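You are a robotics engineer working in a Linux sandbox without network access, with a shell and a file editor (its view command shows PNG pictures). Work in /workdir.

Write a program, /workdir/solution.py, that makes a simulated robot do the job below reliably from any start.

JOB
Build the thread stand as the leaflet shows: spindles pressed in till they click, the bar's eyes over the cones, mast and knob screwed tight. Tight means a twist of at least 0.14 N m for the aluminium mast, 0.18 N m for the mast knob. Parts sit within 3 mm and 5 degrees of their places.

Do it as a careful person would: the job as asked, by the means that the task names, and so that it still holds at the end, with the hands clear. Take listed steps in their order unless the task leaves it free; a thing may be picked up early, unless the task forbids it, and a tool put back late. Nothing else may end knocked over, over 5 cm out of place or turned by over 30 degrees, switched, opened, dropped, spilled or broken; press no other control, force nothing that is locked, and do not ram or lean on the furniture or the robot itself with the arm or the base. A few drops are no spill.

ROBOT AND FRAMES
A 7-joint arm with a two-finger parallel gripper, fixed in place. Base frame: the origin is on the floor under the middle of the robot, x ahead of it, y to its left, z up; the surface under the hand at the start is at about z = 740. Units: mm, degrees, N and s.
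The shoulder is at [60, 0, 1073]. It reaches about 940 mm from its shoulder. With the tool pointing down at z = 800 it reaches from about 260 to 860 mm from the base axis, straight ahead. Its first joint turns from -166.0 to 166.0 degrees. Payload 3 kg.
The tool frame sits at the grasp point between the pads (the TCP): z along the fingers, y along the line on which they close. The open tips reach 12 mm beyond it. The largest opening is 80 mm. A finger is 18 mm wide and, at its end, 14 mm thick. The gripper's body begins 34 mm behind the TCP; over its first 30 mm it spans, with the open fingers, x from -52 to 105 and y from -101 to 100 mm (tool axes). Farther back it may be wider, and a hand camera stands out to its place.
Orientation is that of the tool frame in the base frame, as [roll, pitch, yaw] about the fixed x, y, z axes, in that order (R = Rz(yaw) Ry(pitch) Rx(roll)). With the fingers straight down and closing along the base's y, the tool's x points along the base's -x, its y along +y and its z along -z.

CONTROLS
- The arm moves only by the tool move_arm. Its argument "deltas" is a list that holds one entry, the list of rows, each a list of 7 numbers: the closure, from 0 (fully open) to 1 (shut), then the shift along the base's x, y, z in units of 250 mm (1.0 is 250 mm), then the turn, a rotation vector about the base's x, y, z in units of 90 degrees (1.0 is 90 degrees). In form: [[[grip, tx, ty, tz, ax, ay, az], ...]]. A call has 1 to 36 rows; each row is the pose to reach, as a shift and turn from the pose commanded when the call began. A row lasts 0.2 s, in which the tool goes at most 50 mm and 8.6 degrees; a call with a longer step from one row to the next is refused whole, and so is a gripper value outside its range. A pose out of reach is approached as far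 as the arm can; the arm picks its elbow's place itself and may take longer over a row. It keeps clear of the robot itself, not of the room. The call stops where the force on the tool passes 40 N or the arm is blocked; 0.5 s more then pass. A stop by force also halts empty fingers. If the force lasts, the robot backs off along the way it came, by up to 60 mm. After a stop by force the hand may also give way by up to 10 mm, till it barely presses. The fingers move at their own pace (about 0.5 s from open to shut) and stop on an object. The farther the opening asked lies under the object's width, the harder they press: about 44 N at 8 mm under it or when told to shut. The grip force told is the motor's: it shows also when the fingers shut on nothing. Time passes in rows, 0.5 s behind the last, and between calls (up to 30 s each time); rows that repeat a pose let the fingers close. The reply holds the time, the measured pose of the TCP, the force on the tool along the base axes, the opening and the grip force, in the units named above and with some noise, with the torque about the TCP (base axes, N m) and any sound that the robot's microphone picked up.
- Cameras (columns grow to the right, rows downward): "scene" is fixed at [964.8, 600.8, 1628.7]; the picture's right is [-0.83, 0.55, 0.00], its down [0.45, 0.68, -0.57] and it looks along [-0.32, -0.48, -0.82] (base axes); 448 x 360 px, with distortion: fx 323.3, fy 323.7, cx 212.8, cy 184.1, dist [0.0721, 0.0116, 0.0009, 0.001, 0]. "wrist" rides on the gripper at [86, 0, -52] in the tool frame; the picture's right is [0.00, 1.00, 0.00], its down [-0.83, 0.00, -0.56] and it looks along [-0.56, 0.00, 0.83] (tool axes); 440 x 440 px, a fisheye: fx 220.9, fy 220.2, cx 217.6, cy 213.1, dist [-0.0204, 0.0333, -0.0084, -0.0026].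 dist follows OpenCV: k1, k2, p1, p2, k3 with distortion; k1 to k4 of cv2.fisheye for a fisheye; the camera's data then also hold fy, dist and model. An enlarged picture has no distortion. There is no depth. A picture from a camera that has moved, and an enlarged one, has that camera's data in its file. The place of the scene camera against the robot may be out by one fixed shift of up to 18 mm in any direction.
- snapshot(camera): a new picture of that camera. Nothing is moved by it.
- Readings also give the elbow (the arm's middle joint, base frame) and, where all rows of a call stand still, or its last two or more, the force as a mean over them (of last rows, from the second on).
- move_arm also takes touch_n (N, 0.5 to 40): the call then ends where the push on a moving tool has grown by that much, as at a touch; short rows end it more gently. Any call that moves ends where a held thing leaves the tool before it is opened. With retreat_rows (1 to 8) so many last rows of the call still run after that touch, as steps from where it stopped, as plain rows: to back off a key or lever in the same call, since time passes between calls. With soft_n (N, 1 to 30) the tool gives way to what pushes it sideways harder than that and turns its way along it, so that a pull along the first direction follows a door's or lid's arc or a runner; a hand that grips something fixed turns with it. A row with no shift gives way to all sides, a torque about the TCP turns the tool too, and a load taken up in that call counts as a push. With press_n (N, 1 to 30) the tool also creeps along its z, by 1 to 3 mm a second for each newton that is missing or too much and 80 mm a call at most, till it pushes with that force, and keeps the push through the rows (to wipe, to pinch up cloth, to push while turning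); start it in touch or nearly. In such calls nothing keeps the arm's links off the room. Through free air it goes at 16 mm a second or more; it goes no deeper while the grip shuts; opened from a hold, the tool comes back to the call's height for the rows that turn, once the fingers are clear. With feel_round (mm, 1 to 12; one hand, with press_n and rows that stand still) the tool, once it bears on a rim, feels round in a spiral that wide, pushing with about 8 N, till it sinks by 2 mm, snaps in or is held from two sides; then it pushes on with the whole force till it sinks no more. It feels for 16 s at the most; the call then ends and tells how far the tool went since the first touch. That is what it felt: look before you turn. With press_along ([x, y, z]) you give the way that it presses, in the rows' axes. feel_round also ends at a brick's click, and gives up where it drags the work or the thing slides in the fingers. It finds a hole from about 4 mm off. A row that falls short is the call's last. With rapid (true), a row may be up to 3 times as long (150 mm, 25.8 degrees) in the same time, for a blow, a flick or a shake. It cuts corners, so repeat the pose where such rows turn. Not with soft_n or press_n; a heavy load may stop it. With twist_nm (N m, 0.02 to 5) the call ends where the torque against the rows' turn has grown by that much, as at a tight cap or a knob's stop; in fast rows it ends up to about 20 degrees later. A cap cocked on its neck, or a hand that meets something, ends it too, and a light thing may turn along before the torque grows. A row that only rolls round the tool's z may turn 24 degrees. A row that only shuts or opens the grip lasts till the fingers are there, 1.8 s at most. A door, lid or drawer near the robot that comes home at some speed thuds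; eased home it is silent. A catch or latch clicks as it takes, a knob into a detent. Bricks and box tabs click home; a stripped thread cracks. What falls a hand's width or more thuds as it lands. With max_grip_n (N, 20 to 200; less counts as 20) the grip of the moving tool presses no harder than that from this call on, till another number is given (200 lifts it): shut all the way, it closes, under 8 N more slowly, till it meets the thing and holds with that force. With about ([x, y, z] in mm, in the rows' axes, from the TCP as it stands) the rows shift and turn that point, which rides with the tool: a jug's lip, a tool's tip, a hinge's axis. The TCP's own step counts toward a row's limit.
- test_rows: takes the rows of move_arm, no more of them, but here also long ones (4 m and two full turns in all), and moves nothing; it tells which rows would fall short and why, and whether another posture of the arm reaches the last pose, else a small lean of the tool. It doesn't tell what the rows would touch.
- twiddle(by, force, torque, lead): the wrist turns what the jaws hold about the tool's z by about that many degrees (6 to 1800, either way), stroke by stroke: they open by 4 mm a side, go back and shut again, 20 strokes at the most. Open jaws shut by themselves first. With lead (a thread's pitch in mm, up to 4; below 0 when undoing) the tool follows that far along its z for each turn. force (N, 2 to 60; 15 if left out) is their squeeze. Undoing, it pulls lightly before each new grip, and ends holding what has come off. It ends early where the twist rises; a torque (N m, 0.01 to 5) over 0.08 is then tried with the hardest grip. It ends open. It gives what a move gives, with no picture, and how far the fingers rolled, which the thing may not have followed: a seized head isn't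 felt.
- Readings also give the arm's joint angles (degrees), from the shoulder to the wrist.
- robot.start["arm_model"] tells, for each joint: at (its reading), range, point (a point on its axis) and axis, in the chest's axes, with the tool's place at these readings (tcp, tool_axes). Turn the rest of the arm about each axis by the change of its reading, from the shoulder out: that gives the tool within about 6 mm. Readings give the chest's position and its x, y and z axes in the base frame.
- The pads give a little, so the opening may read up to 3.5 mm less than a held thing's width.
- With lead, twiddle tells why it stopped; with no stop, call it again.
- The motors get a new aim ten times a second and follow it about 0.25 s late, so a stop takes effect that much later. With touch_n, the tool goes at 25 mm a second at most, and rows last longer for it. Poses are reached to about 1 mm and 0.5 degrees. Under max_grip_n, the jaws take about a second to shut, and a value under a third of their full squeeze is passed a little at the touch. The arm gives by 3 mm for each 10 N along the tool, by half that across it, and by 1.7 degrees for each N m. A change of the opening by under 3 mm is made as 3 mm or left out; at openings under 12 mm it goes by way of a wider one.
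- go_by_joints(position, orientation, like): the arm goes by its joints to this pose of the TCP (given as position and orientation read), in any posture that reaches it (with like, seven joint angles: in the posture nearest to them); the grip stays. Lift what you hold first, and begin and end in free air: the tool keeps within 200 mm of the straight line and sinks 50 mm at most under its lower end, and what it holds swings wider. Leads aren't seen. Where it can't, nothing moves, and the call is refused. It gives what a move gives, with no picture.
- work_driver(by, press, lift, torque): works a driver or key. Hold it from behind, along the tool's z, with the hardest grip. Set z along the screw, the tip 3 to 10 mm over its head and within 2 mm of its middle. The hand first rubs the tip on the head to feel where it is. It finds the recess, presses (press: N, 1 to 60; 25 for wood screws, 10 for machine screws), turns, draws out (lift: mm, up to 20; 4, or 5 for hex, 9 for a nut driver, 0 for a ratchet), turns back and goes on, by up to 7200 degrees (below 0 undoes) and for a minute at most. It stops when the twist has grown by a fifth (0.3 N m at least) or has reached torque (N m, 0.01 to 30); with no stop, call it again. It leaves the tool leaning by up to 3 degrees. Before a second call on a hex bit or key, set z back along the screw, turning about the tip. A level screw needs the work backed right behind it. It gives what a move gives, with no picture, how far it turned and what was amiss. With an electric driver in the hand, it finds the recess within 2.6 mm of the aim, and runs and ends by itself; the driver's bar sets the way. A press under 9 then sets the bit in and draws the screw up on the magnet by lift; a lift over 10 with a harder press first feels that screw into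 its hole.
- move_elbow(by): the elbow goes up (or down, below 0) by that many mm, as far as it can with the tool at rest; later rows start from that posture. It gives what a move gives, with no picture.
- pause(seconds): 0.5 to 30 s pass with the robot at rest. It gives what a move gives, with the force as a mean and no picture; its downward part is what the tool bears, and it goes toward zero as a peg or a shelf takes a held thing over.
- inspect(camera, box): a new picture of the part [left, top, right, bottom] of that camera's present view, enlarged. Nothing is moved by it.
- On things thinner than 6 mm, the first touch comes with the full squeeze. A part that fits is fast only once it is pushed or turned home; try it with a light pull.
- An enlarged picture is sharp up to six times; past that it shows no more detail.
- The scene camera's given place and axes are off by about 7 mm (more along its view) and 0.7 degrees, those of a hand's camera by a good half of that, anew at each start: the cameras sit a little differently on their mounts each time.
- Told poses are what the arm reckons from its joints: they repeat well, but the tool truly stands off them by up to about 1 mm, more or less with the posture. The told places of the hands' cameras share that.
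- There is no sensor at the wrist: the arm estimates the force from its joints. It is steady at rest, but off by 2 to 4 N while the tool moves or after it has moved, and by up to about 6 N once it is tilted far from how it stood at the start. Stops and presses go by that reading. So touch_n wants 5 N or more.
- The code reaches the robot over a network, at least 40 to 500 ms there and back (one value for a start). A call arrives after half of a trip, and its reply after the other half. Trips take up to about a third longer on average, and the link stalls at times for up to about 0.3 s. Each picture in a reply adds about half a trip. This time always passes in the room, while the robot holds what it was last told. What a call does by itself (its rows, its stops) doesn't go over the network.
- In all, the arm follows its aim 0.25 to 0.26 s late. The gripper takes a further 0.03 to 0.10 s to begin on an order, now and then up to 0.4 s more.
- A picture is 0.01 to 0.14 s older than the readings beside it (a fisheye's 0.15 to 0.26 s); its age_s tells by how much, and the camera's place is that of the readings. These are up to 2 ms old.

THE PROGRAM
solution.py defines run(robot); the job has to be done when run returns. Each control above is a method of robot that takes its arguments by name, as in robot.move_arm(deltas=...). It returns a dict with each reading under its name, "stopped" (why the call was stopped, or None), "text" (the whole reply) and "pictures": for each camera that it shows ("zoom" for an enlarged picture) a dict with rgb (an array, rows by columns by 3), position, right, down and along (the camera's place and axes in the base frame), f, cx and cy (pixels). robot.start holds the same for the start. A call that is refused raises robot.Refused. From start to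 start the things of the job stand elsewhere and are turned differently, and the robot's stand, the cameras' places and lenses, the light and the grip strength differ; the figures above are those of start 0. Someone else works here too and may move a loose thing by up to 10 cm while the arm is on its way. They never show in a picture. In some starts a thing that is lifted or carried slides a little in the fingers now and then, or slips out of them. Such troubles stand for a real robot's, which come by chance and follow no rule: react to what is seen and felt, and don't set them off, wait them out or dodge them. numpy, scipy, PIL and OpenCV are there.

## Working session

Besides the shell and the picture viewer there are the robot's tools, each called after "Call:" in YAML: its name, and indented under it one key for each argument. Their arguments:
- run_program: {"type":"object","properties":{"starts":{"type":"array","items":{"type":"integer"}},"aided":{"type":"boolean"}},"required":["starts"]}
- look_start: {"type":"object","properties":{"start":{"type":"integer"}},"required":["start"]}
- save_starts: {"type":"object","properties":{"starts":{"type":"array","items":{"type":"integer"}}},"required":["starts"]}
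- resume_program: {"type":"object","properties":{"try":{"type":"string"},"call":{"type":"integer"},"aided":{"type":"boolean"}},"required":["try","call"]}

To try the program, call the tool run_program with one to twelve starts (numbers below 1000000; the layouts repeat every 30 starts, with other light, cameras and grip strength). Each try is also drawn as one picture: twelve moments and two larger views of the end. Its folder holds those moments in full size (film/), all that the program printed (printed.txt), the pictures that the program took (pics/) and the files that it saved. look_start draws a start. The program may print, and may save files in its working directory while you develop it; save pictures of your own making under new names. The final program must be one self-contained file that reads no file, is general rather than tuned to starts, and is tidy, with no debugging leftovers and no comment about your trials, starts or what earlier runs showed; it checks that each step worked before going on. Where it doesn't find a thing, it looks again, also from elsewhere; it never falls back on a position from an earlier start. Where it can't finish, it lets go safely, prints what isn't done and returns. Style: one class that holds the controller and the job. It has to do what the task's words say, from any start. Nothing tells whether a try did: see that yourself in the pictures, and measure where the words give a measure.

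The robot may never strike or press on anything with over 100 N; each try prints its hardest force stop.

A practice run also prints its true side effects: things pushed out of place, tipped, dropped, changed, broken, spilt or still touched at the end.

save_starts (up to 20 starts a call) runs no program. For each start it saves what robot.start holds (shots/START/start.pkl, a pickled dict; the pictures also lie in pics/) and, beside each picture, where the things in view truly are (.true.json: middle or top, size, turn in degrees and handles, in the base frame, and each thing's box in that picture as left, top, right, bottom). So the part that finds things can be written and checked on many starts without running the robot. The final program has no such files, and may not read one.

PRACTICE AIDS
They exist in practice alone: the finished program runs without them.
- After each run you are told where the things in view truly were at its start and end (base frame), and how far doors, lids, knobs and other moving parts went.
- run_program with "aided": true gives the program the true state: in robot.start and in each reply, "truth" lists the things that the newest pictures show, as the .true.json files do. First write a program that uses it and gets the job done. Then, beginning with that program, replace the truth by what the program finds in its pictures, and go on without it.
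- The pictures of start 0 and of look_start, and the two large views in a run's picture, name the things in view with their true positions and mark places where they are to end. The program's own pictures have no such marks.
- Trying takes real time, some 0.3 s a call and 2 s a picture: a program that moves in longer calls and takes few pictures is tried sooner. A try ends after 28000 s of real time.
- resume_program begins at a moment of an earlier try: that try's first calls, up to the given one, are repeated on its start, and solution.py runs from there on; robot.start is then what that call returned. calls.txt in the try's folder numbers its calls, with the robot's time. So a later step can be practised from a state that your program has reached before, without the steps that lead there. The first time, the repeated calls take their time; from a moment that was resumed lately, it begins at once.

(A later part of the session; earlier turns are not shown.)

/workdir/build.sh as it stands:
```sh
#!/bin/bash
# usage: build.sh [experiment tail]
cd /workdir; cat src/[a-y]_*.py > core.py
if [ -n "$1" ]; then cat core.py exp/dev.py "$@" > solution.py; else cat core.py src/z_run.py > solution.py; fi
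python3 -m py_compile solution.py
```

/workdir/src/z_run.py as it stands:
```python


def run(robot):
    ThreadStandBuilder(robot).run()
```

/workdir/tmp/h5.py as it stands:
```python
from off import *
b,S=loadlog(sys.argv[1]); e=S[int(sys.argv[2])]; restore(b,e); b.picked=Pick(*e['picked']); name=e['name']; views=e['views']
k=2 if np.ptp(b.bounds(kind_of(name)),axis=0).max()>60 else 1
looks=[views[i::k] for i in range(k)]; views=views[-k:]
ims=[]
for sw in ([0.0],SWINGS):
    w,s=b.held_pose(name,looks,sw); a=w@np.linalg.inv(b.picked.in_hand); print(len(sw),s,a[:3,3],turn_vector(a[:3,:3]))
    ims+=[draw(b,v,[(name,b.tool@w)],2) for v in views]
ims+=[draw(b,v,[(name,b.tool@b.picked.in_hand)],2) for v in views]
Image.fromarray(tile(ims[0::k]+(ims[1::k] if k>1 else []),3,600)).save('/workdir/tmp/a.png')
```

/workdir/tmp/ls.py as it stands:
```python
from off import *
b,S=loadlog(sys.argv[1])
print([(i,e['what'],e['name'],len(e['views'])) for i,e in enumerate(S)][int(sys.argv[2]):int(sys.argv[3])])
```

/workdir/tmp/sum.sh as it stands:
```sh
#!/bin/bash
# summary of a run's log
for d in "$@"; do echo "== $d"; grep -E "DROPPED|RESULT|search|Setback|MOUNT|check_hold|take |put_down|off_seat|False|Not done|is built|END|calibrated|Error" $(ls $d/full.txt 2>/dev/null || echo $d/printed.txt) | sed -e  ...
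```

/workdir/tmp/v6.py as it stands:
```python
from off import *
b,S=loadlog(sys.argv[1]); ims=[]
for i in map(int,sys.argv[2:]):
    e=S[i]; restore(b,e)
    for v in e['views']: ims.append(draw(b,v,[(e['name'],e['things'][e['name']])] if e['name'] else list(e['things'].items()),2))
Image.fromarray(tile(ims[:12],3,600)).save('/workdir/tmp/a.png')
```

```bash
cd /workdir; W=190 bash tmp/sum.sh runs/022_start39 | tail -n +14; W=190 bash tmp/sum.sh runs/022_start40 | tail -n +14
```

```text
[60s c18] calibrated [ 2.1 2.44 -2.2 -0.4 0.24 0.36] at [644.93 46.97 757.5 ] tilt 0.0 yaw -57.1 err [-0.07 -0.03 0.5 ] true yaw -57.0
[72s c20] take first spindle point [-10.5 -0. 64. ] tilt 60.0 tool [624. 247.17 812.55] lean (([ 45.93, -38.61, 0. ]), (49.946731772301725))
[96s c20] put_down first spindle [453.11 452.84 746.17]
[109s c22] check_hold first spindle shift [0. 0. 0.] turn [ 0. -0. 0.] score 0.19 at [450.41 400.61 771.07] tilt 90.0 yaw -3.3 err [-0.59 -1.39 -0.93] true yaw -3.0
[120s c22] RESULT true top [-0.06 -1. -0. ]
[120s c22] MOUNT first spindle
[131s c25] take first spindle point [10.5 -0. 64. ] tilt 48.0 tool [454. 412.95 756.28] lean (([-42.12, 2.42, 0. ]), (-93.42463148515094))
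[164s c27] check_hold first spindle shift [-0. 0. 0.] turn [0. 0. 0.] score 0.48 at [613.25 95.65 847.2 ] tilt 0.4 yaw -97.0 err [-0.75 -2.35 0.2 ] true yaw 73.0
[177s c27] take first spindle point [ 0. -0. 85.] tilt 0.0 tool [613.23 94.56 842.21] lean (([ 0., -0., 0.]), (-32.105969016643265))
[197s c27] RESULT flipped spindle True heard: snap
[197s c27] MOUNT second spindle
[205s c28] take second spindle point [ 0. -0. 85.] tilt 0.0 tool [630.7 315.72 832.89] lean (([-0., 0., 0.]), (-95.02783434174275))
[228s c29] DROPPED second spindle from [659.1 113.1 881.1] [([613.0, 96.0, 809.0], 73.0), ([804.0, 114.0, 746.0], -168.0)]
Setback: injected.
[230s c29] MOUNT second spindle
[245s c32] search second spindle 0.57 (([805.94, 113.08, 744.15]), ([ 0.21, -0.98, -0. ]))
[260s c35] take second spindle point [10.5 -0. 64. ] tilt 48.0 tool [801.48 125.11 756.79] lean (([-40.99, -9.19, 0. ]), (-77.51824515436459))
[289s c37] check_hold second spindle shift [-0. 0. 0.] turn [0. 0. 0.] score 0.6 at [676.69 -2.37 847.98] tilt 0.1 yaw -101.8 err [-0.31 -1.37 -0.02] true yaw 122.0
[304s c37] MOUNT mast
[315s c39] take mast point [ 0. -0. 168.] tilt 0.0 tool [631.14 387.53 916.76] lean (([ 0., -0., 0.]), (39.955701171105346))
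[339s c40] DROPPED mast from [702.4 356.3 996.8] []
Setback: injected.
[341s c40] MOUNT mast
[351s c47] search mast 0.28 (([612.94, 96.76, 834.47]), ([ 0.01, -0.05, 1. ]))
[362s c48] refine mast False [0.01] at [612.94 96.76 834.47] tilt 2.7 yaw -0.0
[367s c48] refine mast False [0.06] at [630.82 386.79 844. ] tilt 0.0 yaw 90.0
[372s c49] refine mast False [0.0] at [644.32 47.48 858. ] tilt 0.0 yaw -56.6
[383s c57] search mast 0.2 (([683.54, 389.73, 834.67]), ([0.04, 0.02, 1. ]))
[411s c78] search mast 0.32 (([682.63, 387.41, 844.83]), ([ 0.01, -0. , 1. ]))
[445s c81] take mast point [ 0. -0. 168.] tilt 0.0 tool [683.07 387.05 916.02] lean (([ 0., -0., 0.]), (-70.03102776180738))
[466s c83] check_hold mast shift [0. 0. 0.] turn [0. 0. 0.] score 0.47 at [644.07 47.07 896.01] tilt 0.2 yaw -101.7
[596s c84] off_seat mast ((0.49868394617004114), (0.00011459347208369784))
RESULT built ['first spindle', 'second spindle', 'mast']
[596s c84] END 615 MB
[56s c19] calibrated [-6.24 -0.53 10.34 -0. -0.15 -0.38] at [709. -13.27 757.5 ] tilt 0.0 yaw 15.0 err [-0. 0.73 0.5 ] true yaw 15.0
[66s c21] take first spindle point [10.5 -0. 64. ] tilt 60.0 tool [646.43 137.96 811.82] lean (([41.67, 43.17, -0. ]), (-43.98979471598936))
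[86s c22] put_down first spindle [502.02 343.5 745.82]
[94s c23] check_hold first spindle shift [0. 0. 0.] turn [0. 0. 0.] score 0.4 at [449.81 350.37 770.3 ] tilt 89.9 yaw -7.2 err [-0.19 0.37 0.3 ] true yaw 82.0
[103s c23] RESULT true top [-0.99 0.13 0. ]
[103s c23] MOUNT first spindle
[113s c25] take first spindle point [10.5 -0. 64. ] tilt 60.0 tool [461.65 347.01 756.93] lean (([ 3.84, 29.71, -0. ]), (172.59547201031612))
[136s c27] check_hold first spindle shift [0. 0. 0.] turn [0. 0. 0.] score 0.53 at [653.2 -28.3 847.79] tilt 0.2 yaw -90.3 err [ 0.2 -0.3 -0.21] true yaw 150.0
[147s c27] take first spindle point [ 0. -0. 85.] tilt 0.0 tool [652.94 -28.36 842.43] lean (([ 0., -0., 0.]), (-44.78367582128))
[165s c27] RESULT flipped spindle True heard: snap
[165s c27] MOUNT second spindle
[172s c28] take second spindle point [ 0. -0. 85.] tilt 0.0 tool [632.5 205.2 833.07] lean (([-0., -0., 0.]), (-118.99348887689753))
[192s c29] DROPPED second spindle from [720.4 69.7 880.8] [([653.0, -29.0, 809.0], 150.0), ([738.0, 45.0, 762.0], 52.0)]
Setback: injected.
[193s c29] MOUNT second spindle
[207s c30] search leaflet 0.0 None
[207s c31] search foot 0.34 (([710.02, -13.24, 757.5 ]), ([0., 0., 1.]))
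[207s c34] search second spindle 0.56 (([738.62, 44.56, 763.56]), ([ 0.55, -0.79, 0.29]))
[239s c39] take second spindle point [-0. -0. 85.] tilt 36.0 tool [754.81 19.74 772.68] lean (([29.13, 19.1 , -0. ]), (-56.56909190164606))
[261s c41] check_hold second spindle shift [ 0. 0. -0.] turn [0. 0. 0.] score 0.37 at [766.24 2.2 847.57] tilt 0.1 yaw -4.8 err [0.24 0.2 0.57] true yaw 133.0
[271s c41] take second spindle point [ 0. -0. 85.] tilt 0.0 tool [764.79 2.22 842.37] lean (([ 0., -0., 0.]), (-19.915256467066854))
[287s c41] MOUNT mast
[295s c42] take mast point [ 0. -0. 168.] tilt 0.0 tool [624.75 277.02 916.14] lean (([ 0., -0., 0.]), (-83.9860960771995))
[315s c43] DROPPED mast from [647.6 198. 966.2] []
Setback: injected.
[316s c43] MOUNT mast
[328s c44] search leaflet 0.0 None
[328s c49] search mast 0.32 (([508.03, -85.54, 762.6 ]), ([-0.7 , 0.71, 0.03]))
[360s c53] refine mast False [0.3, 0.04] at [ 515.88 -103.45 758.02] tilt 77.3 yaw -135.8
[365s c54] refine mast False [0.06] at [625.23 276.39 844. ] tilt 0.0 yaw 96.0
[368s c54] refine mast False [0.02] at [708.79 -12.88 858. ] tilt 0.0 yaw 15.1
[381s c55] search leaflet 0.0 None
[381s c62] search mast 0.31 (([679.17, 140.3 , 754.04]), ([ 0.43, -0.9 , -0.06]))
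[416s c69] take mast point [ 4. -0. 160.] tilt 75.0 tool [711.29 85.28 755.55] lean (([15.24, 6.69, -0. ]), (112.59442991970863))
[456s c74] check_hold mast shift [ 3.11 -0.68 1.27] turn [ -0.07 -18.35 0.11] score 0.57 at [701.98 6.08 922.17] tilt 18.3 yaw -70.0
[468s c78] check_hold mast shift [-3.54 0.95 -0.04] turn [-0.02 21.45 0.1 ] score 0.26 at [698.12 -33. 927.43] tilt 21.4 yaw -114.6
[480s c83] check_hold mast shift [ 0.67 -1.05 1.98] turn [ 0.03 -20.53 -0.12] score 0.57 at [701.97 9.05 925.48] tilt 20.2 yaw -69.9
[492s c87] check_hold mast shift [-1.33 0.94 -1.87] turn [-0.04 20.64 0.14] score 0.21 at [697.66 -34.83 924.81] tilt 20.6 yaw -114.7
[505s c91] check_hold mast shift [ 0.59 -0.84 1.97] turn [ 0.04 -21.19 -0.15] score 0.56 at [701.33 9.42 925.27] tilt 21.2 yaw -69.6
Setback: the mast does not keep still in the hand.
[505s c91] MOUNT mast
[516s c96] check_hold mast shift [-1.27 1.28 -1.5 ] turn [-0.03 21.46 0.13] score 0.23 at [697.5 -35.67 925.74] tilt 21.5 yaw -115.0
[529s c99] check_hold mast shift [ 0.39 -1.04 1.77] turn [ 0.02 -15.38 -0.09] score 0.6 at [703.86 3.29 923.56] tilt 15.2 yaw -70.1
[539s c103] check_hold mast shift [-0.35 1.14 -2.2 ] turn [ 0.1 11.75 -0.22] score 0.25 at [705.57 -29.01 921.89] tilt 11.6 yaw -99.9
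[550s c107] check_hold mast shift [ 2.75 -1.6 1.77] turn [ -0.09 -18.67 0.15] score 0.53 at [702.29 6.5 922.74] tilt 18.5 yaw -70.4
[562s c110] check_hold mast shift [-3.57 1.47 0.14] turn [-0.05 22.17 0.18] score 0.22 at [695.9 -32.91 927.58] tilt 22.1 yaw -119.9
Setback: the mast does not keep still in the hand.
[562s c110] MOUNT mast
[574s c114] check_hold mast shift [ 0. -0. 0.] turn [-0. -0. 0.] score 0.23 at [709.4 -13.98 921.45] tilt 0.1 yaw -70.3
Setback: the mast does not go into its place.
[585s c114] MOUNT mast
[592s c117] check_hold mast shift [ 0.39 -1.14 1.58] turn [ 0.04 -15.38 -0.13] score 0.59 at [703.34 3.67 923.07] tilt 15.1 yaw -69.7 err [-6.66 21.67 4.07] true yaw -92.0
[603s c121] check_hold mast shift [ 0.98 1.16 -1.66] turn [ 0.15 -7.65 -0.19] score 0.59 at [708.74 -7.08 922.25] tilt 7.5 yaw -100.0 err [ 5.74 28.92 -1.75] true yaw -123.0
[613s c125] check_hold mast shift [-1. -0.26 0.69] turn [-0.02 23.5 0. ] score 0.19 at [696.2 -35.57 924.98] tilt 23.4 yaw -119.9 err [ 2.2 3.43 -1.02] true yaw -144.0
[626s c128] check_hold mast shift [ 0.77 -0.91 1.89] turn [ -0.13 -21.89 0.29] score 0.53 at [700.58 10.17 926.65] tilt 22.0 yaw -70.2 err [-9.42 28.17 5.65] true yaw -92.0
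[636s c133] check_hold mast shift [-0.17 0.3 0.34] turn [ 0.15 -0.87 -0.22] score 0.52 at [709.92 -12.66 920.55] tilt 0.9 yaw -114.7 err [13.92 28.34 -5.45] true yaw -139.0
Setback: the mast does not go into its place.
RESULT built ['first spindle', 'second spindle']
[649s c133] END 650 MB
```

```bash
cd /workdir/tmp && python3 ls.py 022_start40 20 50; grep -n -E "refine mast|seen " ../runs/022_start40/full.txt | cut -c1-130 | sed -n 6,30p; grep -A9 "take mast point \[  4" ../runs/022_start40/full.txt | cut -c1-190
```

```text
[(20, 'refine', 'mast', 1), (21, 'refine', 'mast', 2), (22, 'refine', 'mast', 3), (23, 'survey', None, 8), (24, 'refine', 'mast', 1), (25, 'refine', 'mast', 2), (26, 'refine', 'mast', 1), (27, 'refine', 'mast', 1), (28, 'survey', None, 8), (29, 'refine', 'mast', 1), (30, 'refine', 'mast', 2), (31, 'refine', 'mast', 3), (32, 'hold', 'mast', 4), (33, 'refine', 'foot', 1), (34, 'hold', 'mast', 4), (35, 'hold', 'mast', 4), (36, 'refine', 'foot', 1), (37, 'hold', 'mast', 4), (38, 'hold', 'mast', 4), (39, 'refine', 'foot', 1), (40, 'hold', 'mast', 4), (41, 'hold', 'mast', 4), (42, 'hold', 'mast', 4), (43, 'hold', 'mast', 4), (44, 'hold', 'mast', 4), (45, 'hold', 'mast', 4), (46, 'hold', 'mast', 4), (47, 'hold', 'mast', 4), (48, 'refine', 'foot', 1), (49, 'hold', 'mast', 4)]
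230:[300s cpu 43] refine mast True [0.44, 0.39, 0.36] at [624.87 276.97 844.15] tilt 0.0 yaw 96.0
277:[356s cpu 52] refine mast True [0.3] at [ 515.88 -103.45  758.02] tilt 77.3 yaw -135.8
280:[360s cpu 53] refine mast False [0.3, 0.04] at [ 515.88 -103.45  758.02] tilt 77.3 yaw -135.8
283:[365s cpu 54] refine mast False [0.06] at [625.23 276.39 844.  ] tilt 0.0 yaw 96.0
286:[368s cpu 54] refine mast False [0.02] at [708.79 -12.88 858.  ] tilt 0.0 yaw 15.1
321:[412s cpu 66] refine mast True [0.49] at [687.3  145.15 755.02] tilt 90.8 yaw 23.3
324:[416s cpu 67] refine mast True [0.48, 0.38] at [686.61 144.42 753.38] tilt 91.6 yaw 22.6
331:[430s cpu 69] refine mast True [0.46, 0.32, 0.39] at [686.02 144.3  753.09] tilt 91.4 yaw 22.9
343:       seen 0.31 1 141 [3.18 0.34 0.83] [ -0.   -18.88   0.  ]
347:       seen 0.23 2 141 [ 3.11 -0.68  1.27] [ -0.07 -18.35   0.11]
355:       seen 0.23 1 141 [-0.16  0.5   0.02] [-0.06  3.39  0.24]
359:       seen 0.20 2 141 [-0.18  0.28  0.01] [-0.05  3.1   0.22]
366:       seen 0.35 1 141 [ 0.49 -0.89  1.73] [ -0.06 -17.3    0.11]
370:       seen 0.31 2 141 [ 0.5  -0.77  1.92] [ -0.06 -17.43   0.09]
378:       seen 0.27 1 141 [-0.17  0.19 -0.09] [ 0.03  3.5  -0.13]
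382:       seen 0.23 2 141 [-0.19  0.17 -0.25] [-0.06  3.21  0.24]
389:       seen 0.32 1 141 [ 0.53 -0.43  1.98] [ -0.07 -18.06   0.12]
393:       seen 0.22 2 141 [ 0.5  -0.67  1.67] [ -0.06 -17.98   0.08]
403:       seen 0.29 1 141 [-0.2   0.35  0.14] [-0.04  2.88  0.15]
407:       seen 0.25 2 141 [-0.19  0.62 -0.14] [-0.05  3.48  0.22]
414:       seen 0.20 1 141 [ 0.21 -0.56  1.54] [ -0.05 -12.08   0.08]
418:       seen 0.15 2 141 [ 0.24 -0.43  1.58] [ -0.06 -11.9    0.12]
425:       seen 0.42 1 141 [ 1.21  0.06 -0.34] [  0.09 -19.72  -0.25]
429:       seen 0.17 2 141 [ 0.21  0.71 -0.69] [ 0.03 -0.15 -0.11]
436:       seen 0.32 1 141 [ 3.9  -0.9   1.14] [ -0.03 -18.81   0.05]
[416s cpu 69] take mast point [  4.  -0. 160.] tilt 75.0 tool [711.29  85.28 755.55] lean (array([15.24,  6.69, -0.  ]), np.float64(112.59442991970863))
  #203 move_arm  p[707.5, 69.7, 944.6] d[-0.2  0.2  0.6] F[0.94, -0.14, -0.08] T[-0.16, 0.01, -0.19] w37.0 g0.0 q[   7   25   -2  103    1   52 -100]
  #204 move_arm  p[640.3, 72.0, 877.3] d[-0.1  0.5  0. ] F[0.4, -1.1, -0.7] T[0.13, -0.02, -0.11] w37.0 g0.0 q[ 17  24 -12 117  20  45  -8]
  #205 move_arm  p[711.2, 85.0, 805.5] d[-0.1 -0.3 -0. ] F[0.6, 0.8, -1.1] T[-0.01, -0.25, -0.3] w37.0 g0.1 q[ 18  44 -16  95  34  53  50]
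  #206 move_elbow {'by': 150} p[711.3, 85.2, 805.8] d[ 0.  -0.   0.3] F[0.8, 0.6, -0.5] T[0.01, -0.16, -0.25] w37.0 g0.1 q[ 9 43 -6 95 26 51 54] out of reach, approached as far as the arm ca
  #207 inspect
[430s cpu 69] refine mast True [0.46, 0.32, 0.39] at [686.02 144.3  753.09] tilt 91.4 yaw 22.9
  #208 move_arm  p[711.4, 85.7, 795.1] d[ 0.4  0.4 -0.5] F[-0.2, -0.6, -0.5] T[0.16, -0.24, -0.31] w37.0 g0.1 q[ 9 44 -6 95 26 50 54]
  #209 move_arm {'touch_n': 10} p[710.9, 85.3, 755.7] d[-0.1  0.   0.1] F[-0.3, -1.5, -1.4] T[0.32, -0.25, -0.24] w37.0 g0.1 q[ 9 49 -5 93 26 47 53]
  #210 move_arm  p[710.8, 85.3, 755.7] d[-0.2  0.   0.1] F[-0.59, -1.71, -1.37] T[0.33, -0.23, -0.22] w23.2 g31.2 q[ 9 48 -5 93 26 47 53]
```

```bash
cd /workdir/tmp && python3 v6.py 022_start40 30 32 34 && cp a.png b.png;  python3 h5.py 022_start40 35
```

```text
1 0.16318871230384205 [-0.76 -0.42  0.46] [ 0.05  1.31 -0.18]
141 0.3103295240921403 [ 0.5  -0.77  1.92] [ -0.06 -17.43   0.09]
```

View /workdir/tmp/b.png

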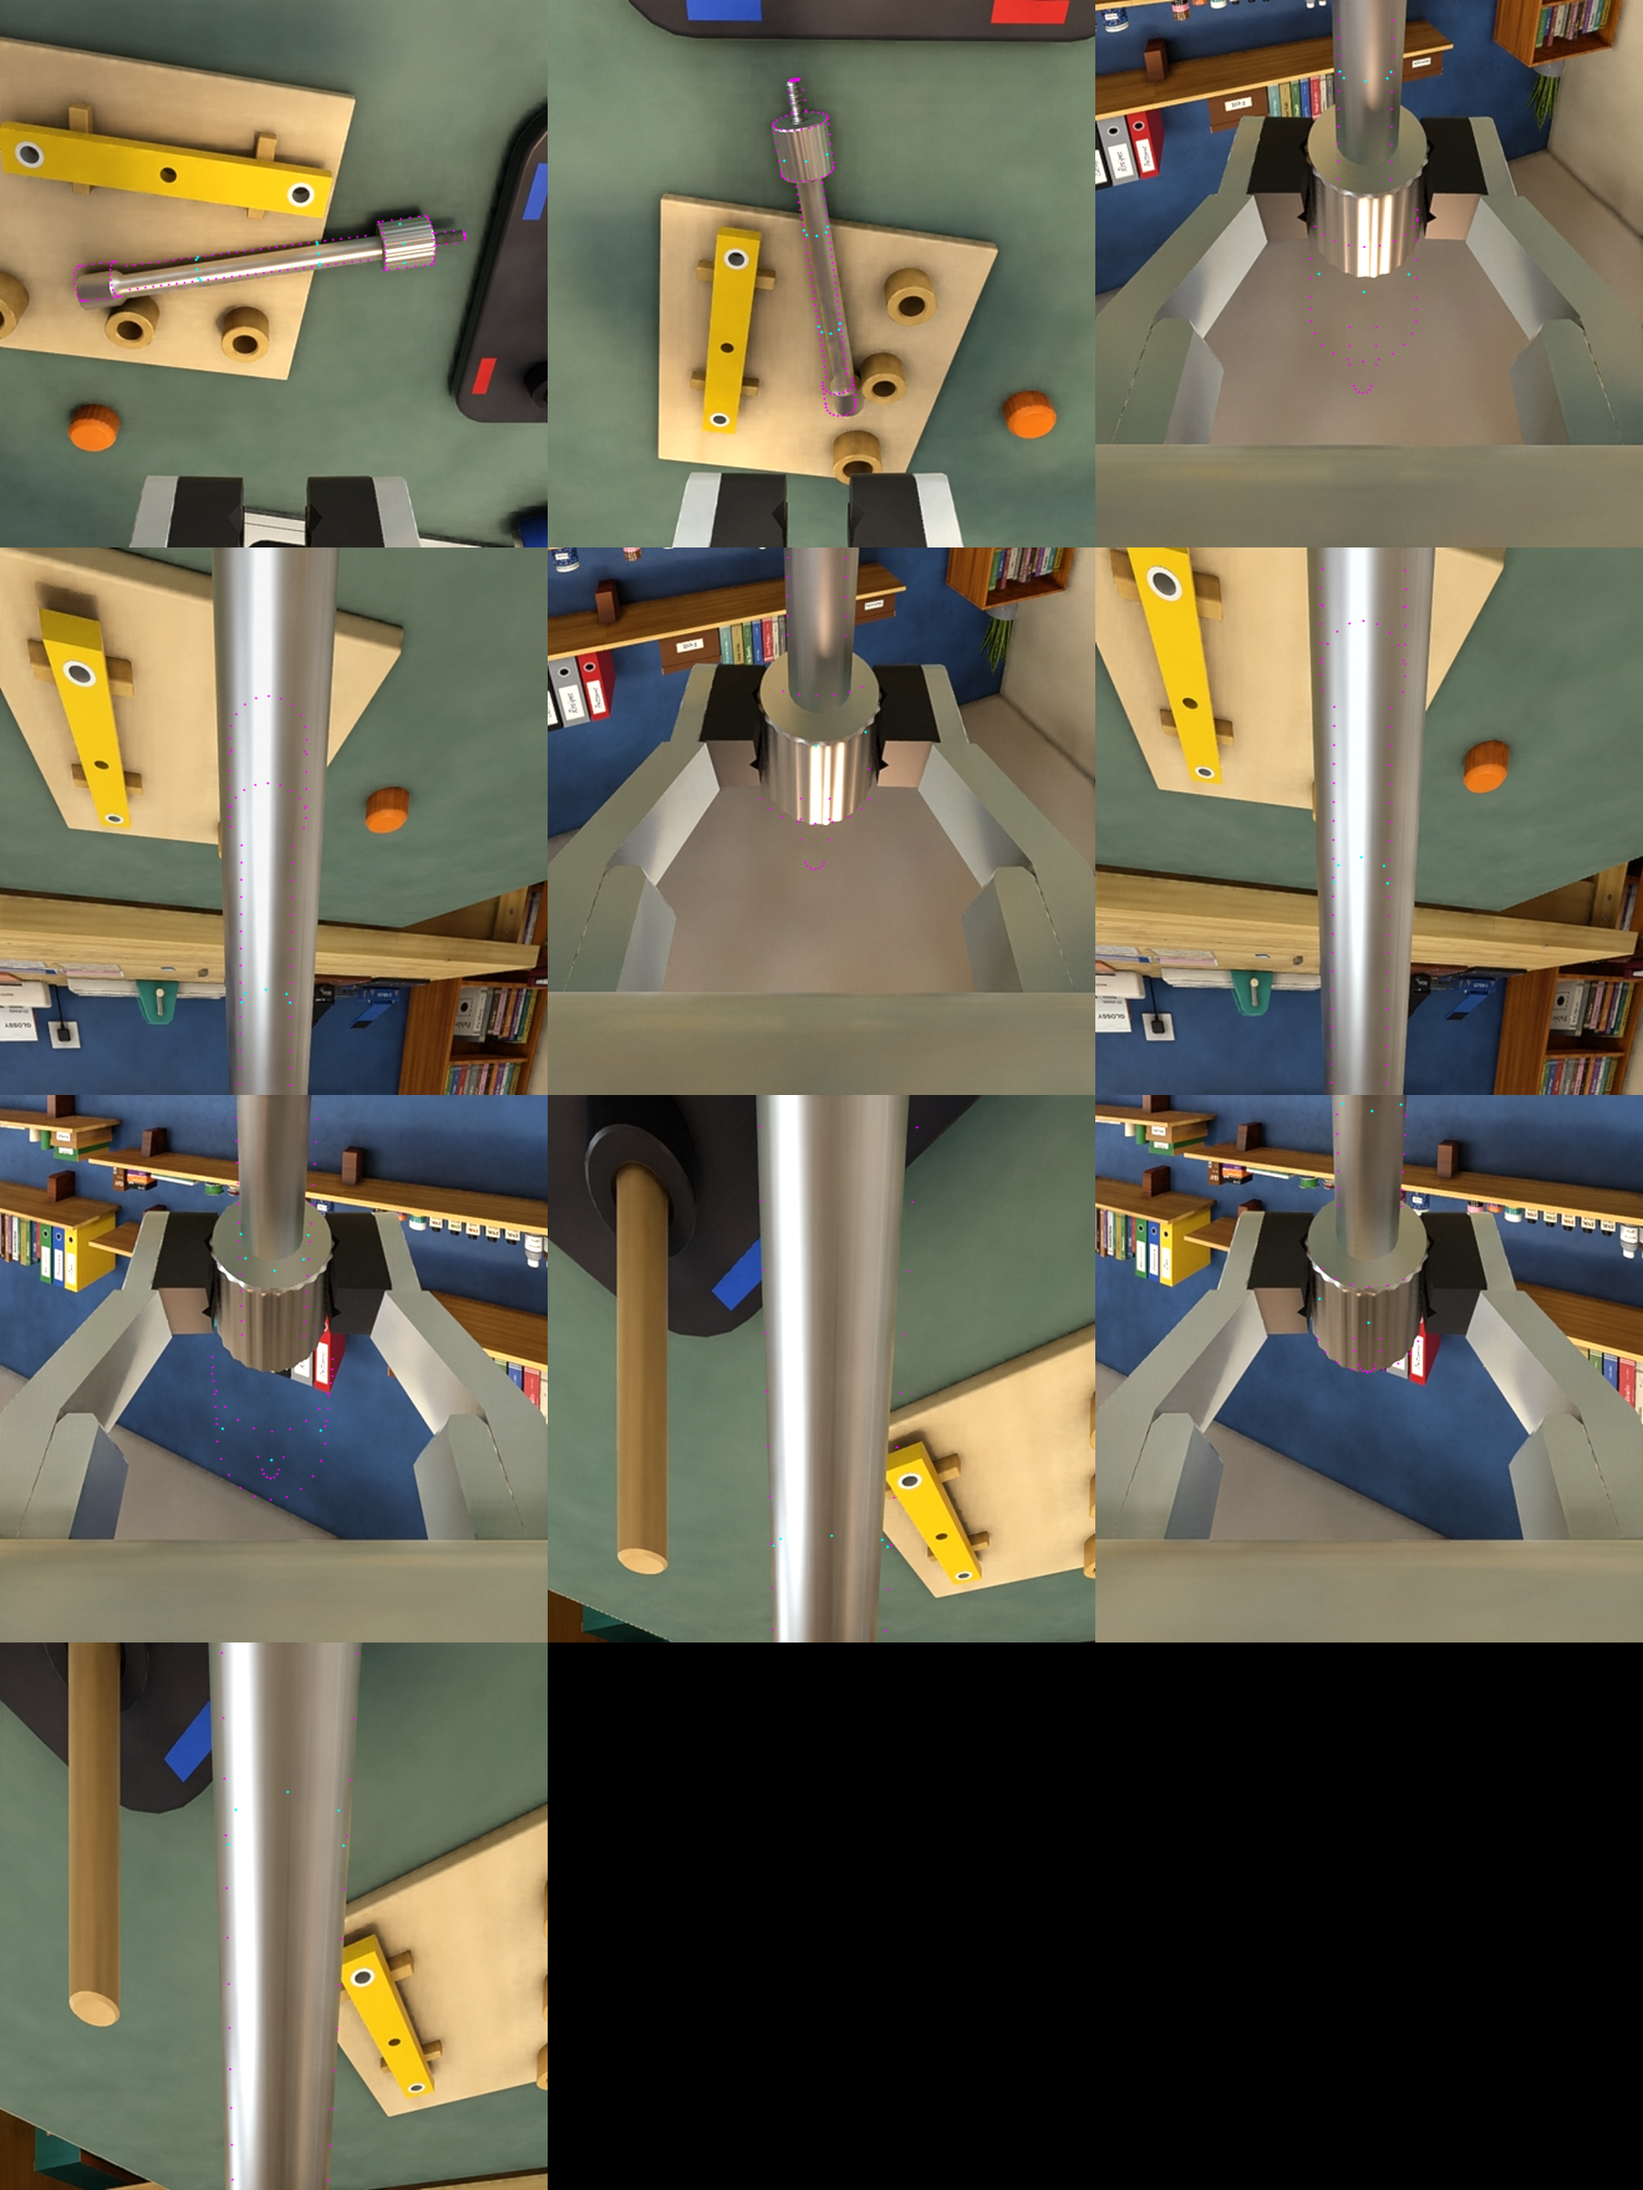

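```bash
cd /workdir; ./build.sh exp/job.py
```

```text
(no output)
```

Call:
run_program:
  starts: [3,13,14,15,16,17]
  aided: true

```text
start 3: the program ran to its end; ended at 928 s after 314 calls; force stops 0; side effects: none; picture: runs/023_start3/film.png
truly, at the start (base frame, mm): oblong iron foot middle [579.0, 517.0, 757.0], turned 28.0 degrees; cone holder middle [702.0, 254.0, 756.0], turned -29.0 degrees; red thread cone middle [790.0, 190.0, 792.0], turned -86.0 degrees; cone holder middle [653.0, 378.0, 762.0], turned 16.0 degrees; blue thread cone middle [840.0, 305.0, 800.0], turned -49.0 degrees; thread guide bar middle [460.0, 693.0, 760.0], turned 141.0 degrees; wooden spindle middle [439.0, 595.0, 800.0], turned 141.0 degrees; wooden spindle middle [392.0, 632.0, 800.0], turned 141.0 degrees; aluminium mast middle [336.0, 677.0, 844.0], turned 141.0 degrees; mast knob middle [275.0, 726.0, 748.0], turned 109.0 degrees; thread stand leaflet middle [415.0, 339.0, 873.0], turned 137.0 degrees
truly, at the end (base frame, mm): oblong iron foot middle [579.0, 516.0, 757.0], turned 28.0 degrees; cone holder middle [528.0, 490.0, 786.0], turned 163.0 degrees; red thread cone middle [529.0, 490.0, 825.0], turned 57.0 degrees; cone holder middle [631.0, 543.0, 786.0], turned -115.0 degrees; blue thread cone middle [630.0, 543.0, 825.0], turned -6.0 degrees; thread guide bar middle [579.0, 516.0, 941.0], turned -152.0 degrees; wooden spindle middle [528.0, 489.0, 809.0], turned 128.0 degrees; aluminium mast middle [579.0, 516.0, 858.0], turned 112.0 degrees; mast knob middle [579.0, 516.0, 953.0], turned 94.0 degrees; thread stand leaflet middle [415.0, 339.0, 873.0], turned 137.0 degrees; mast board middle [412.0, 674.0, 754.0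], turned 141.0 degrees
The thread stand is built.

start 13: the program ran to its end; ended at 1095 s after 401 calls; force stops 0; side effects: none; picture: runs/023_start13/film.png
truly, at the start (base frame, mm): oblong iron foot middle [570.0, 446.0, 757.0], turned 34.0 degrees; cone holder middle [625.0, 279.0, 756.0], turned -74.0 degrees; red thread cone middle [765.0, 123.0, 792.0], turned -145.0 degrees; cone holder middle [809.0, 343.0, 764.0], turned 135.0 degrees; blue thread cone middle [848.0, 264.0, 800.0], turned -85.0 degrees; thread guide bar middle [462.0, 671.0, 760.0], turned 129.0 degrees; wooden spindle middle [420.0, 580.0, 800.0], turned 129.0 degrees; wooden spindle middle [383.0, 627.0, 800.0], turned 129.0 degrees; aluminium mast middle [338.0, 683.0, 844.0], turned 129.0 degrees; mast knob middle [426.0, 643.0, 756.0], turned -45.0 degrees; thread stand leaflet middle [421.0, 272.0, 873.0], turned 135.0 degrees
truly, at the end (base frame, mm): oblong iron foot middle [570.0, 446.0, 757.0], turned 33.0 degrees; cone holder middle [522.0, 414.0, 786.0], turned -79.0 degrees; red thread cone middle [522.0, 415.0, 825.0], turned 135.0 degrees; cone holder middle [619.0, 477.0, 786.0], turned -47.0 degrees; blue thread cone middle [619.0, 477.0, 825.0], turned 63.0 degrees; thread guide bar middle [570.0, 446.0, 941.0], turned 33.0 degrees; aluminium mast middle [570.0, 446.0, 858.0], turned 91.0 degrees; mast knob middle [570.0, 446.0, 953.0], turned -86.0 degrees; thread stand leaflet middle [420.0, 272.0, 873.0], turned 135.0 degrees
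stop on wayw 4: the held thing left the | stop on wayw 13: the held thing left th | The thread stand is built.

start 14: the program ran to its end; ended at 1227 s after 525 calls; force stops 0; side effects: none; picture: runs/023_start14/film.png
truly, at the start (base frame, mm): oblong iron foot middle [569.0, 550.0, 757.0], turned 169.0 degrees; cone holder middle [672.0, 141.0, 756.0], turned -23.0 degrees; red thread cone middle [578.0, 256.0, 792.0], turned -25.0 degrees; cone holder middle [667.0, 395.0, 764.0], turned -104.0 degrees; blue thread cone middle [695.0, 260.0, 800.0], turned 55.0 degrees; thread guide bar middle [379.0, 685.0, 760.0], turned 138.0 degrees; wooden spindle middle [352.0, 588.0, 800.0], turned 138.0 degrees; wooden spindle middle [307.0, 629.0, 800.0], turned 138.0 degrees; aluminium mast middle [254.0, 677.0, 844.0], turned 138.0 degrees; mast knob middle [182.0, 666.0, 748.0], turned -80.0 degrees; orange t-shirt middle [777.0, 79.0, 746.0], its own corners (two of the hem, then the upper outer ends) [[561.0, -28.0, 742.0], [565.0, -29.0, 756.0], [851.0, 148.0, 749.0], [871.0, 142.0, 748.0]], the middle of its top edge [980.0, 164.0, 749.0], 47% lying open; thread stand leaflet middle [342.0, 264.0, 873.0], turned 131.0 degrees
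truly, at the end (base frame, mm): oblong iron foot middle [569.0, 550.0, 757.0], turned 168.0 degrees; cone holder middle [626.0, 538.0, 786.0], turned -31.0 degrees; red thread cone middle [626.0, 538.0, 825.0], turned -66.0 degrees; cone holder middle [513.0, 561.0, 786.0], turned 6.0 degrees; blue thread cone middle [513.0, 561.0, 825.0], turned 59.0 degrees; thread guide bar middle [570.0, 550.0, 941.0], turned -177.0 degrees; wooden spindle middle [626.0, 538.0, 809.0], turned 125.0 degrees; wooden spindle middle [513.0, 561.0, 809.0], turned 127.0 degrees; aluminium mast middle [569.0, 550.0, 858.0], turned 108.0 degrees; mast knob middle [569.0, 550.0, 953.0], turned -107.0 degrees; thread stand leaflet middle [342.0, 264.0, 873.0], turned 131.0 degrees; mast board middle [330.0, 669.0, 754.0], turned 138.0 degrees
the second holder has been moved. | the bar does not sit in its place. | Not done: knob.

start 15: the program ran to its end; ended at 1038 s after 387 calls; force stops 1, the hardest at 59 N; side effects: none; picture: runs/023_start15/film.png
truly, at the start (base frame, mm): oblong iron foot middle [491.0, 533.0, 757.0], turned 134.0 degrees; cone holder middle [605.0, 393.0, 764.0], turned 45.0 degrees; red thread cone middle [750.0, 187.0, 773.0], turned 49.0 degrees; cone holder middle [510.0, 299.0, 756.0], turned 133.0 degrees; blue thread cone middle [592.0, 230.0, 792.0], turned -141.0 degrees; thread guide bar middle [373.0, 715.0, 760.0], turned 118.0 degrees; wooden spindle middle [314.0, 633.0, 800.0], turned 118.0 degrees; wooden spindle middle [287.0, 687.0, 800.0], turned 118.0 degrees; aluminium mast middle [253.0, 750.0, 844.0], turned 118.0 degrees; mast knob middle [136.0, 683.0, 748.0], turned -173.0 degrees; thread stand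 leaflet middle [282.0, 312.0, 873.0], turned 134.0 degrees; mast board middle [322.0, 716.0, 754.0], turned 118.0 degrees; cone board middle [649.0, 369.0, 744.0], turned 137.0 degrees
truly, at the end (base frame, mm): oblong iron foot middle [491.0, 533.0, 757.0], turned 134.0 degrees; cone holder middle [451.0, 574.0, 786.0], turned 3.0 degrees; red thread cone middle [531.0, 492.0, 825.0], turned -92.0 degrees; cone holder middle [531.0, 491.0, 786.0], turned 112.0 degrees; blue thread cone middle [450.0, 575.0, 825.0], turned -22.0 degrees; thread guide bar middle [491.0, 532.0, 941.0], turned 134.0 degrees; wooden spindle middle [531.0, 491.0, 809.0], turned 99.0 degrees; wooden spindle middle [451.0, 574.0, 809.0], turned 109.0 degrees; aluminium mast middle [491.0, 533.0, 858.0], turned -1.0 degrees; mast knob middle [491.0, 533.0, 953.0], turned 156.0 degrees; thread stand leaflet middle [281.0, 310.0, 873.0], turned 134.0 degrees; cone board middle [649.0, 369.0, 744.0], turned 137.0 degrees
stop on wayw 5: the held thing left the | the mast has been moved. | the red cone does not go into its place. | The thread stand is built.

start 16: the program ran to its end; ended at 5407 s after 1072 calls; force stops 0; side effects: none; picture: runs/023_start16/film.png
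truly, at the start (base frame, mm): oblong iron foot middle [526.0, 582.0, 757.0], turned 63.0 degrees; cone holder middle [751.0, 354.0, 764.0], turned 125.0 degrees; red thread cone middle [748.0, 234.0, 800.0], turned -57.0 degrees; cone holder middle [696.0, 429.0, 762.0], turned -52.0 degrees; blue thread cone middle [642.0, 290.0, 800.0], turned -35.0 degrees; thread guide bar middle [398.0, 752.0, 760.0], turned 136.0 degrees; wooden spindle middle [367.0, 656.0, 800.0], turned 136.0 degrees; wooden spindle middle [324.0, 698.0, 800.0], turned 136.0 degrees; aluminium mast middle [273.0, 748.0, 844.0], turned 136.0 degrees; mast knob middle [273.0, 651.0, 748.0], turned -54.0 degrees; thread stand leaflet middle [378.0, 311.0, 873.0], turned 132.0 degrees
truly, at the end (base frame, mm): oblong iron foot middle [526.0, 583.0, 757.0], turned 63.0 degrees; cone holder middle [499.0, 531.0, 786.0], turned -162.0 degrees; red thread cone middle [784.0, 291.0, 800.0], turned -52.0 degrees; cone holder middle [491.0, 430.0, 756.0], turned -12.0 degrees; blue thread cone middle [642.0, 290.0, 800.0], turned -35.0 degrees; thread guide bar middle [398.0, 752.0, 760.0], turned 136.0 degrees; wooden spindle middle [499.0, 531.0, 809.0], turned 119.0 degrees; wooden spindle middle [552.0, 634.0, 809.0], turned 118.0 degrees; aluminium mast middle [526.0, 583.0, 858.0], turned 113.0 degrees; mast knob middle [273.0, 651.0, 748.0], turned -54.0 degrees; thread stand leaflet middle [377.0, 310.0, 873.0], turned 132.0 degrees
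the second holder cannot be gripped. | the blue cone cannot be gripped. | the first spindle does not go into its place. | the first holder does not go into its place. | the second holder cannot be gripped. | Not done: second holder, red cone, blue cone, bar, knob.

start 17: the program ran to its end; ended at 1060 s after 334 calls; force stops 0; side effects: none; picture: runs/023_start17/film.png
truly, at the start (base frame, mm): oblong iron foot middle [636.0, 145.0, 757.0], turned 96.0 degrees; cone holder middle [719.0, -57.0, 764.0], turned 100.0 degrees; red thread cone middle [833.0, 8.0, 792.0], turned 55.0 degrees; cone holder middle [592.0, -57.0, 756.0], turned 26.0 degrees; blue thread cone middle [580.0, -165.0, 792.0], turned 27.0 degrees; thread guide bar middle [771.0, 375.0, 760.0], turned 80.0 degrees; wooden spindle middle [675.0, 346.0, 800.0], turned 80.0 degrees; wooden spindle middle [685.0, 405.0, 800.0], turned 80.0 degrees; aluminium mast middle [697.0, 476.0, 844.0], turned 80.0 degrees; mast knob middle [580.0, 361.0, 748.0], turned 18.0 degrees; orange t-shirt middle [605.0, -344.0, 746.0], its own corners (two of the hem, then the upper outer ends) [[377.0, -266.0, 742.0], [379.0, -271.0, 756.0], [706.0, -348.0, 749.0], [717.0, -366.0, 748.0]], the middle of its top edge [809.0, -428.0, 749.0], 47% lying open; cone board middle [715.0, -110.0, 744.0], turned 90.0 degrees
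truly, at the end (base frame, mm): oblong iron foot middle [636.0, 145.0, 757.0], turned 96.0 degrees; cone holder middle [630.0, 203.0, 786.0], turned -171.0 degrees; red thread cone middle [641.0, 87.0, 825.0], turned -4.0 degrees; cone holder middle [641.0, 87.0, 786.0], turned -68.0 degrees; blue thread cone middle [630.0, 202.0, 825.0], turned 138.0 degrees; thread guide bar middle [636.0, 145.0, 941.0], turned 96.0 degrees; aluminium mast middle [636.0, 145.0, 858.0], turned 47.0 degrees; mast knob middle [636.0, 145.0, 953.0], turned -2.0 degrees; thread stand leaflet middle [431.0, 215.0, 873.0], turned 93.0 degrees; cone board middle [715.0, -110.0, 744.0], turned 90.0 degrees
the bar does not sit in its place. | The thread stand is built.
```

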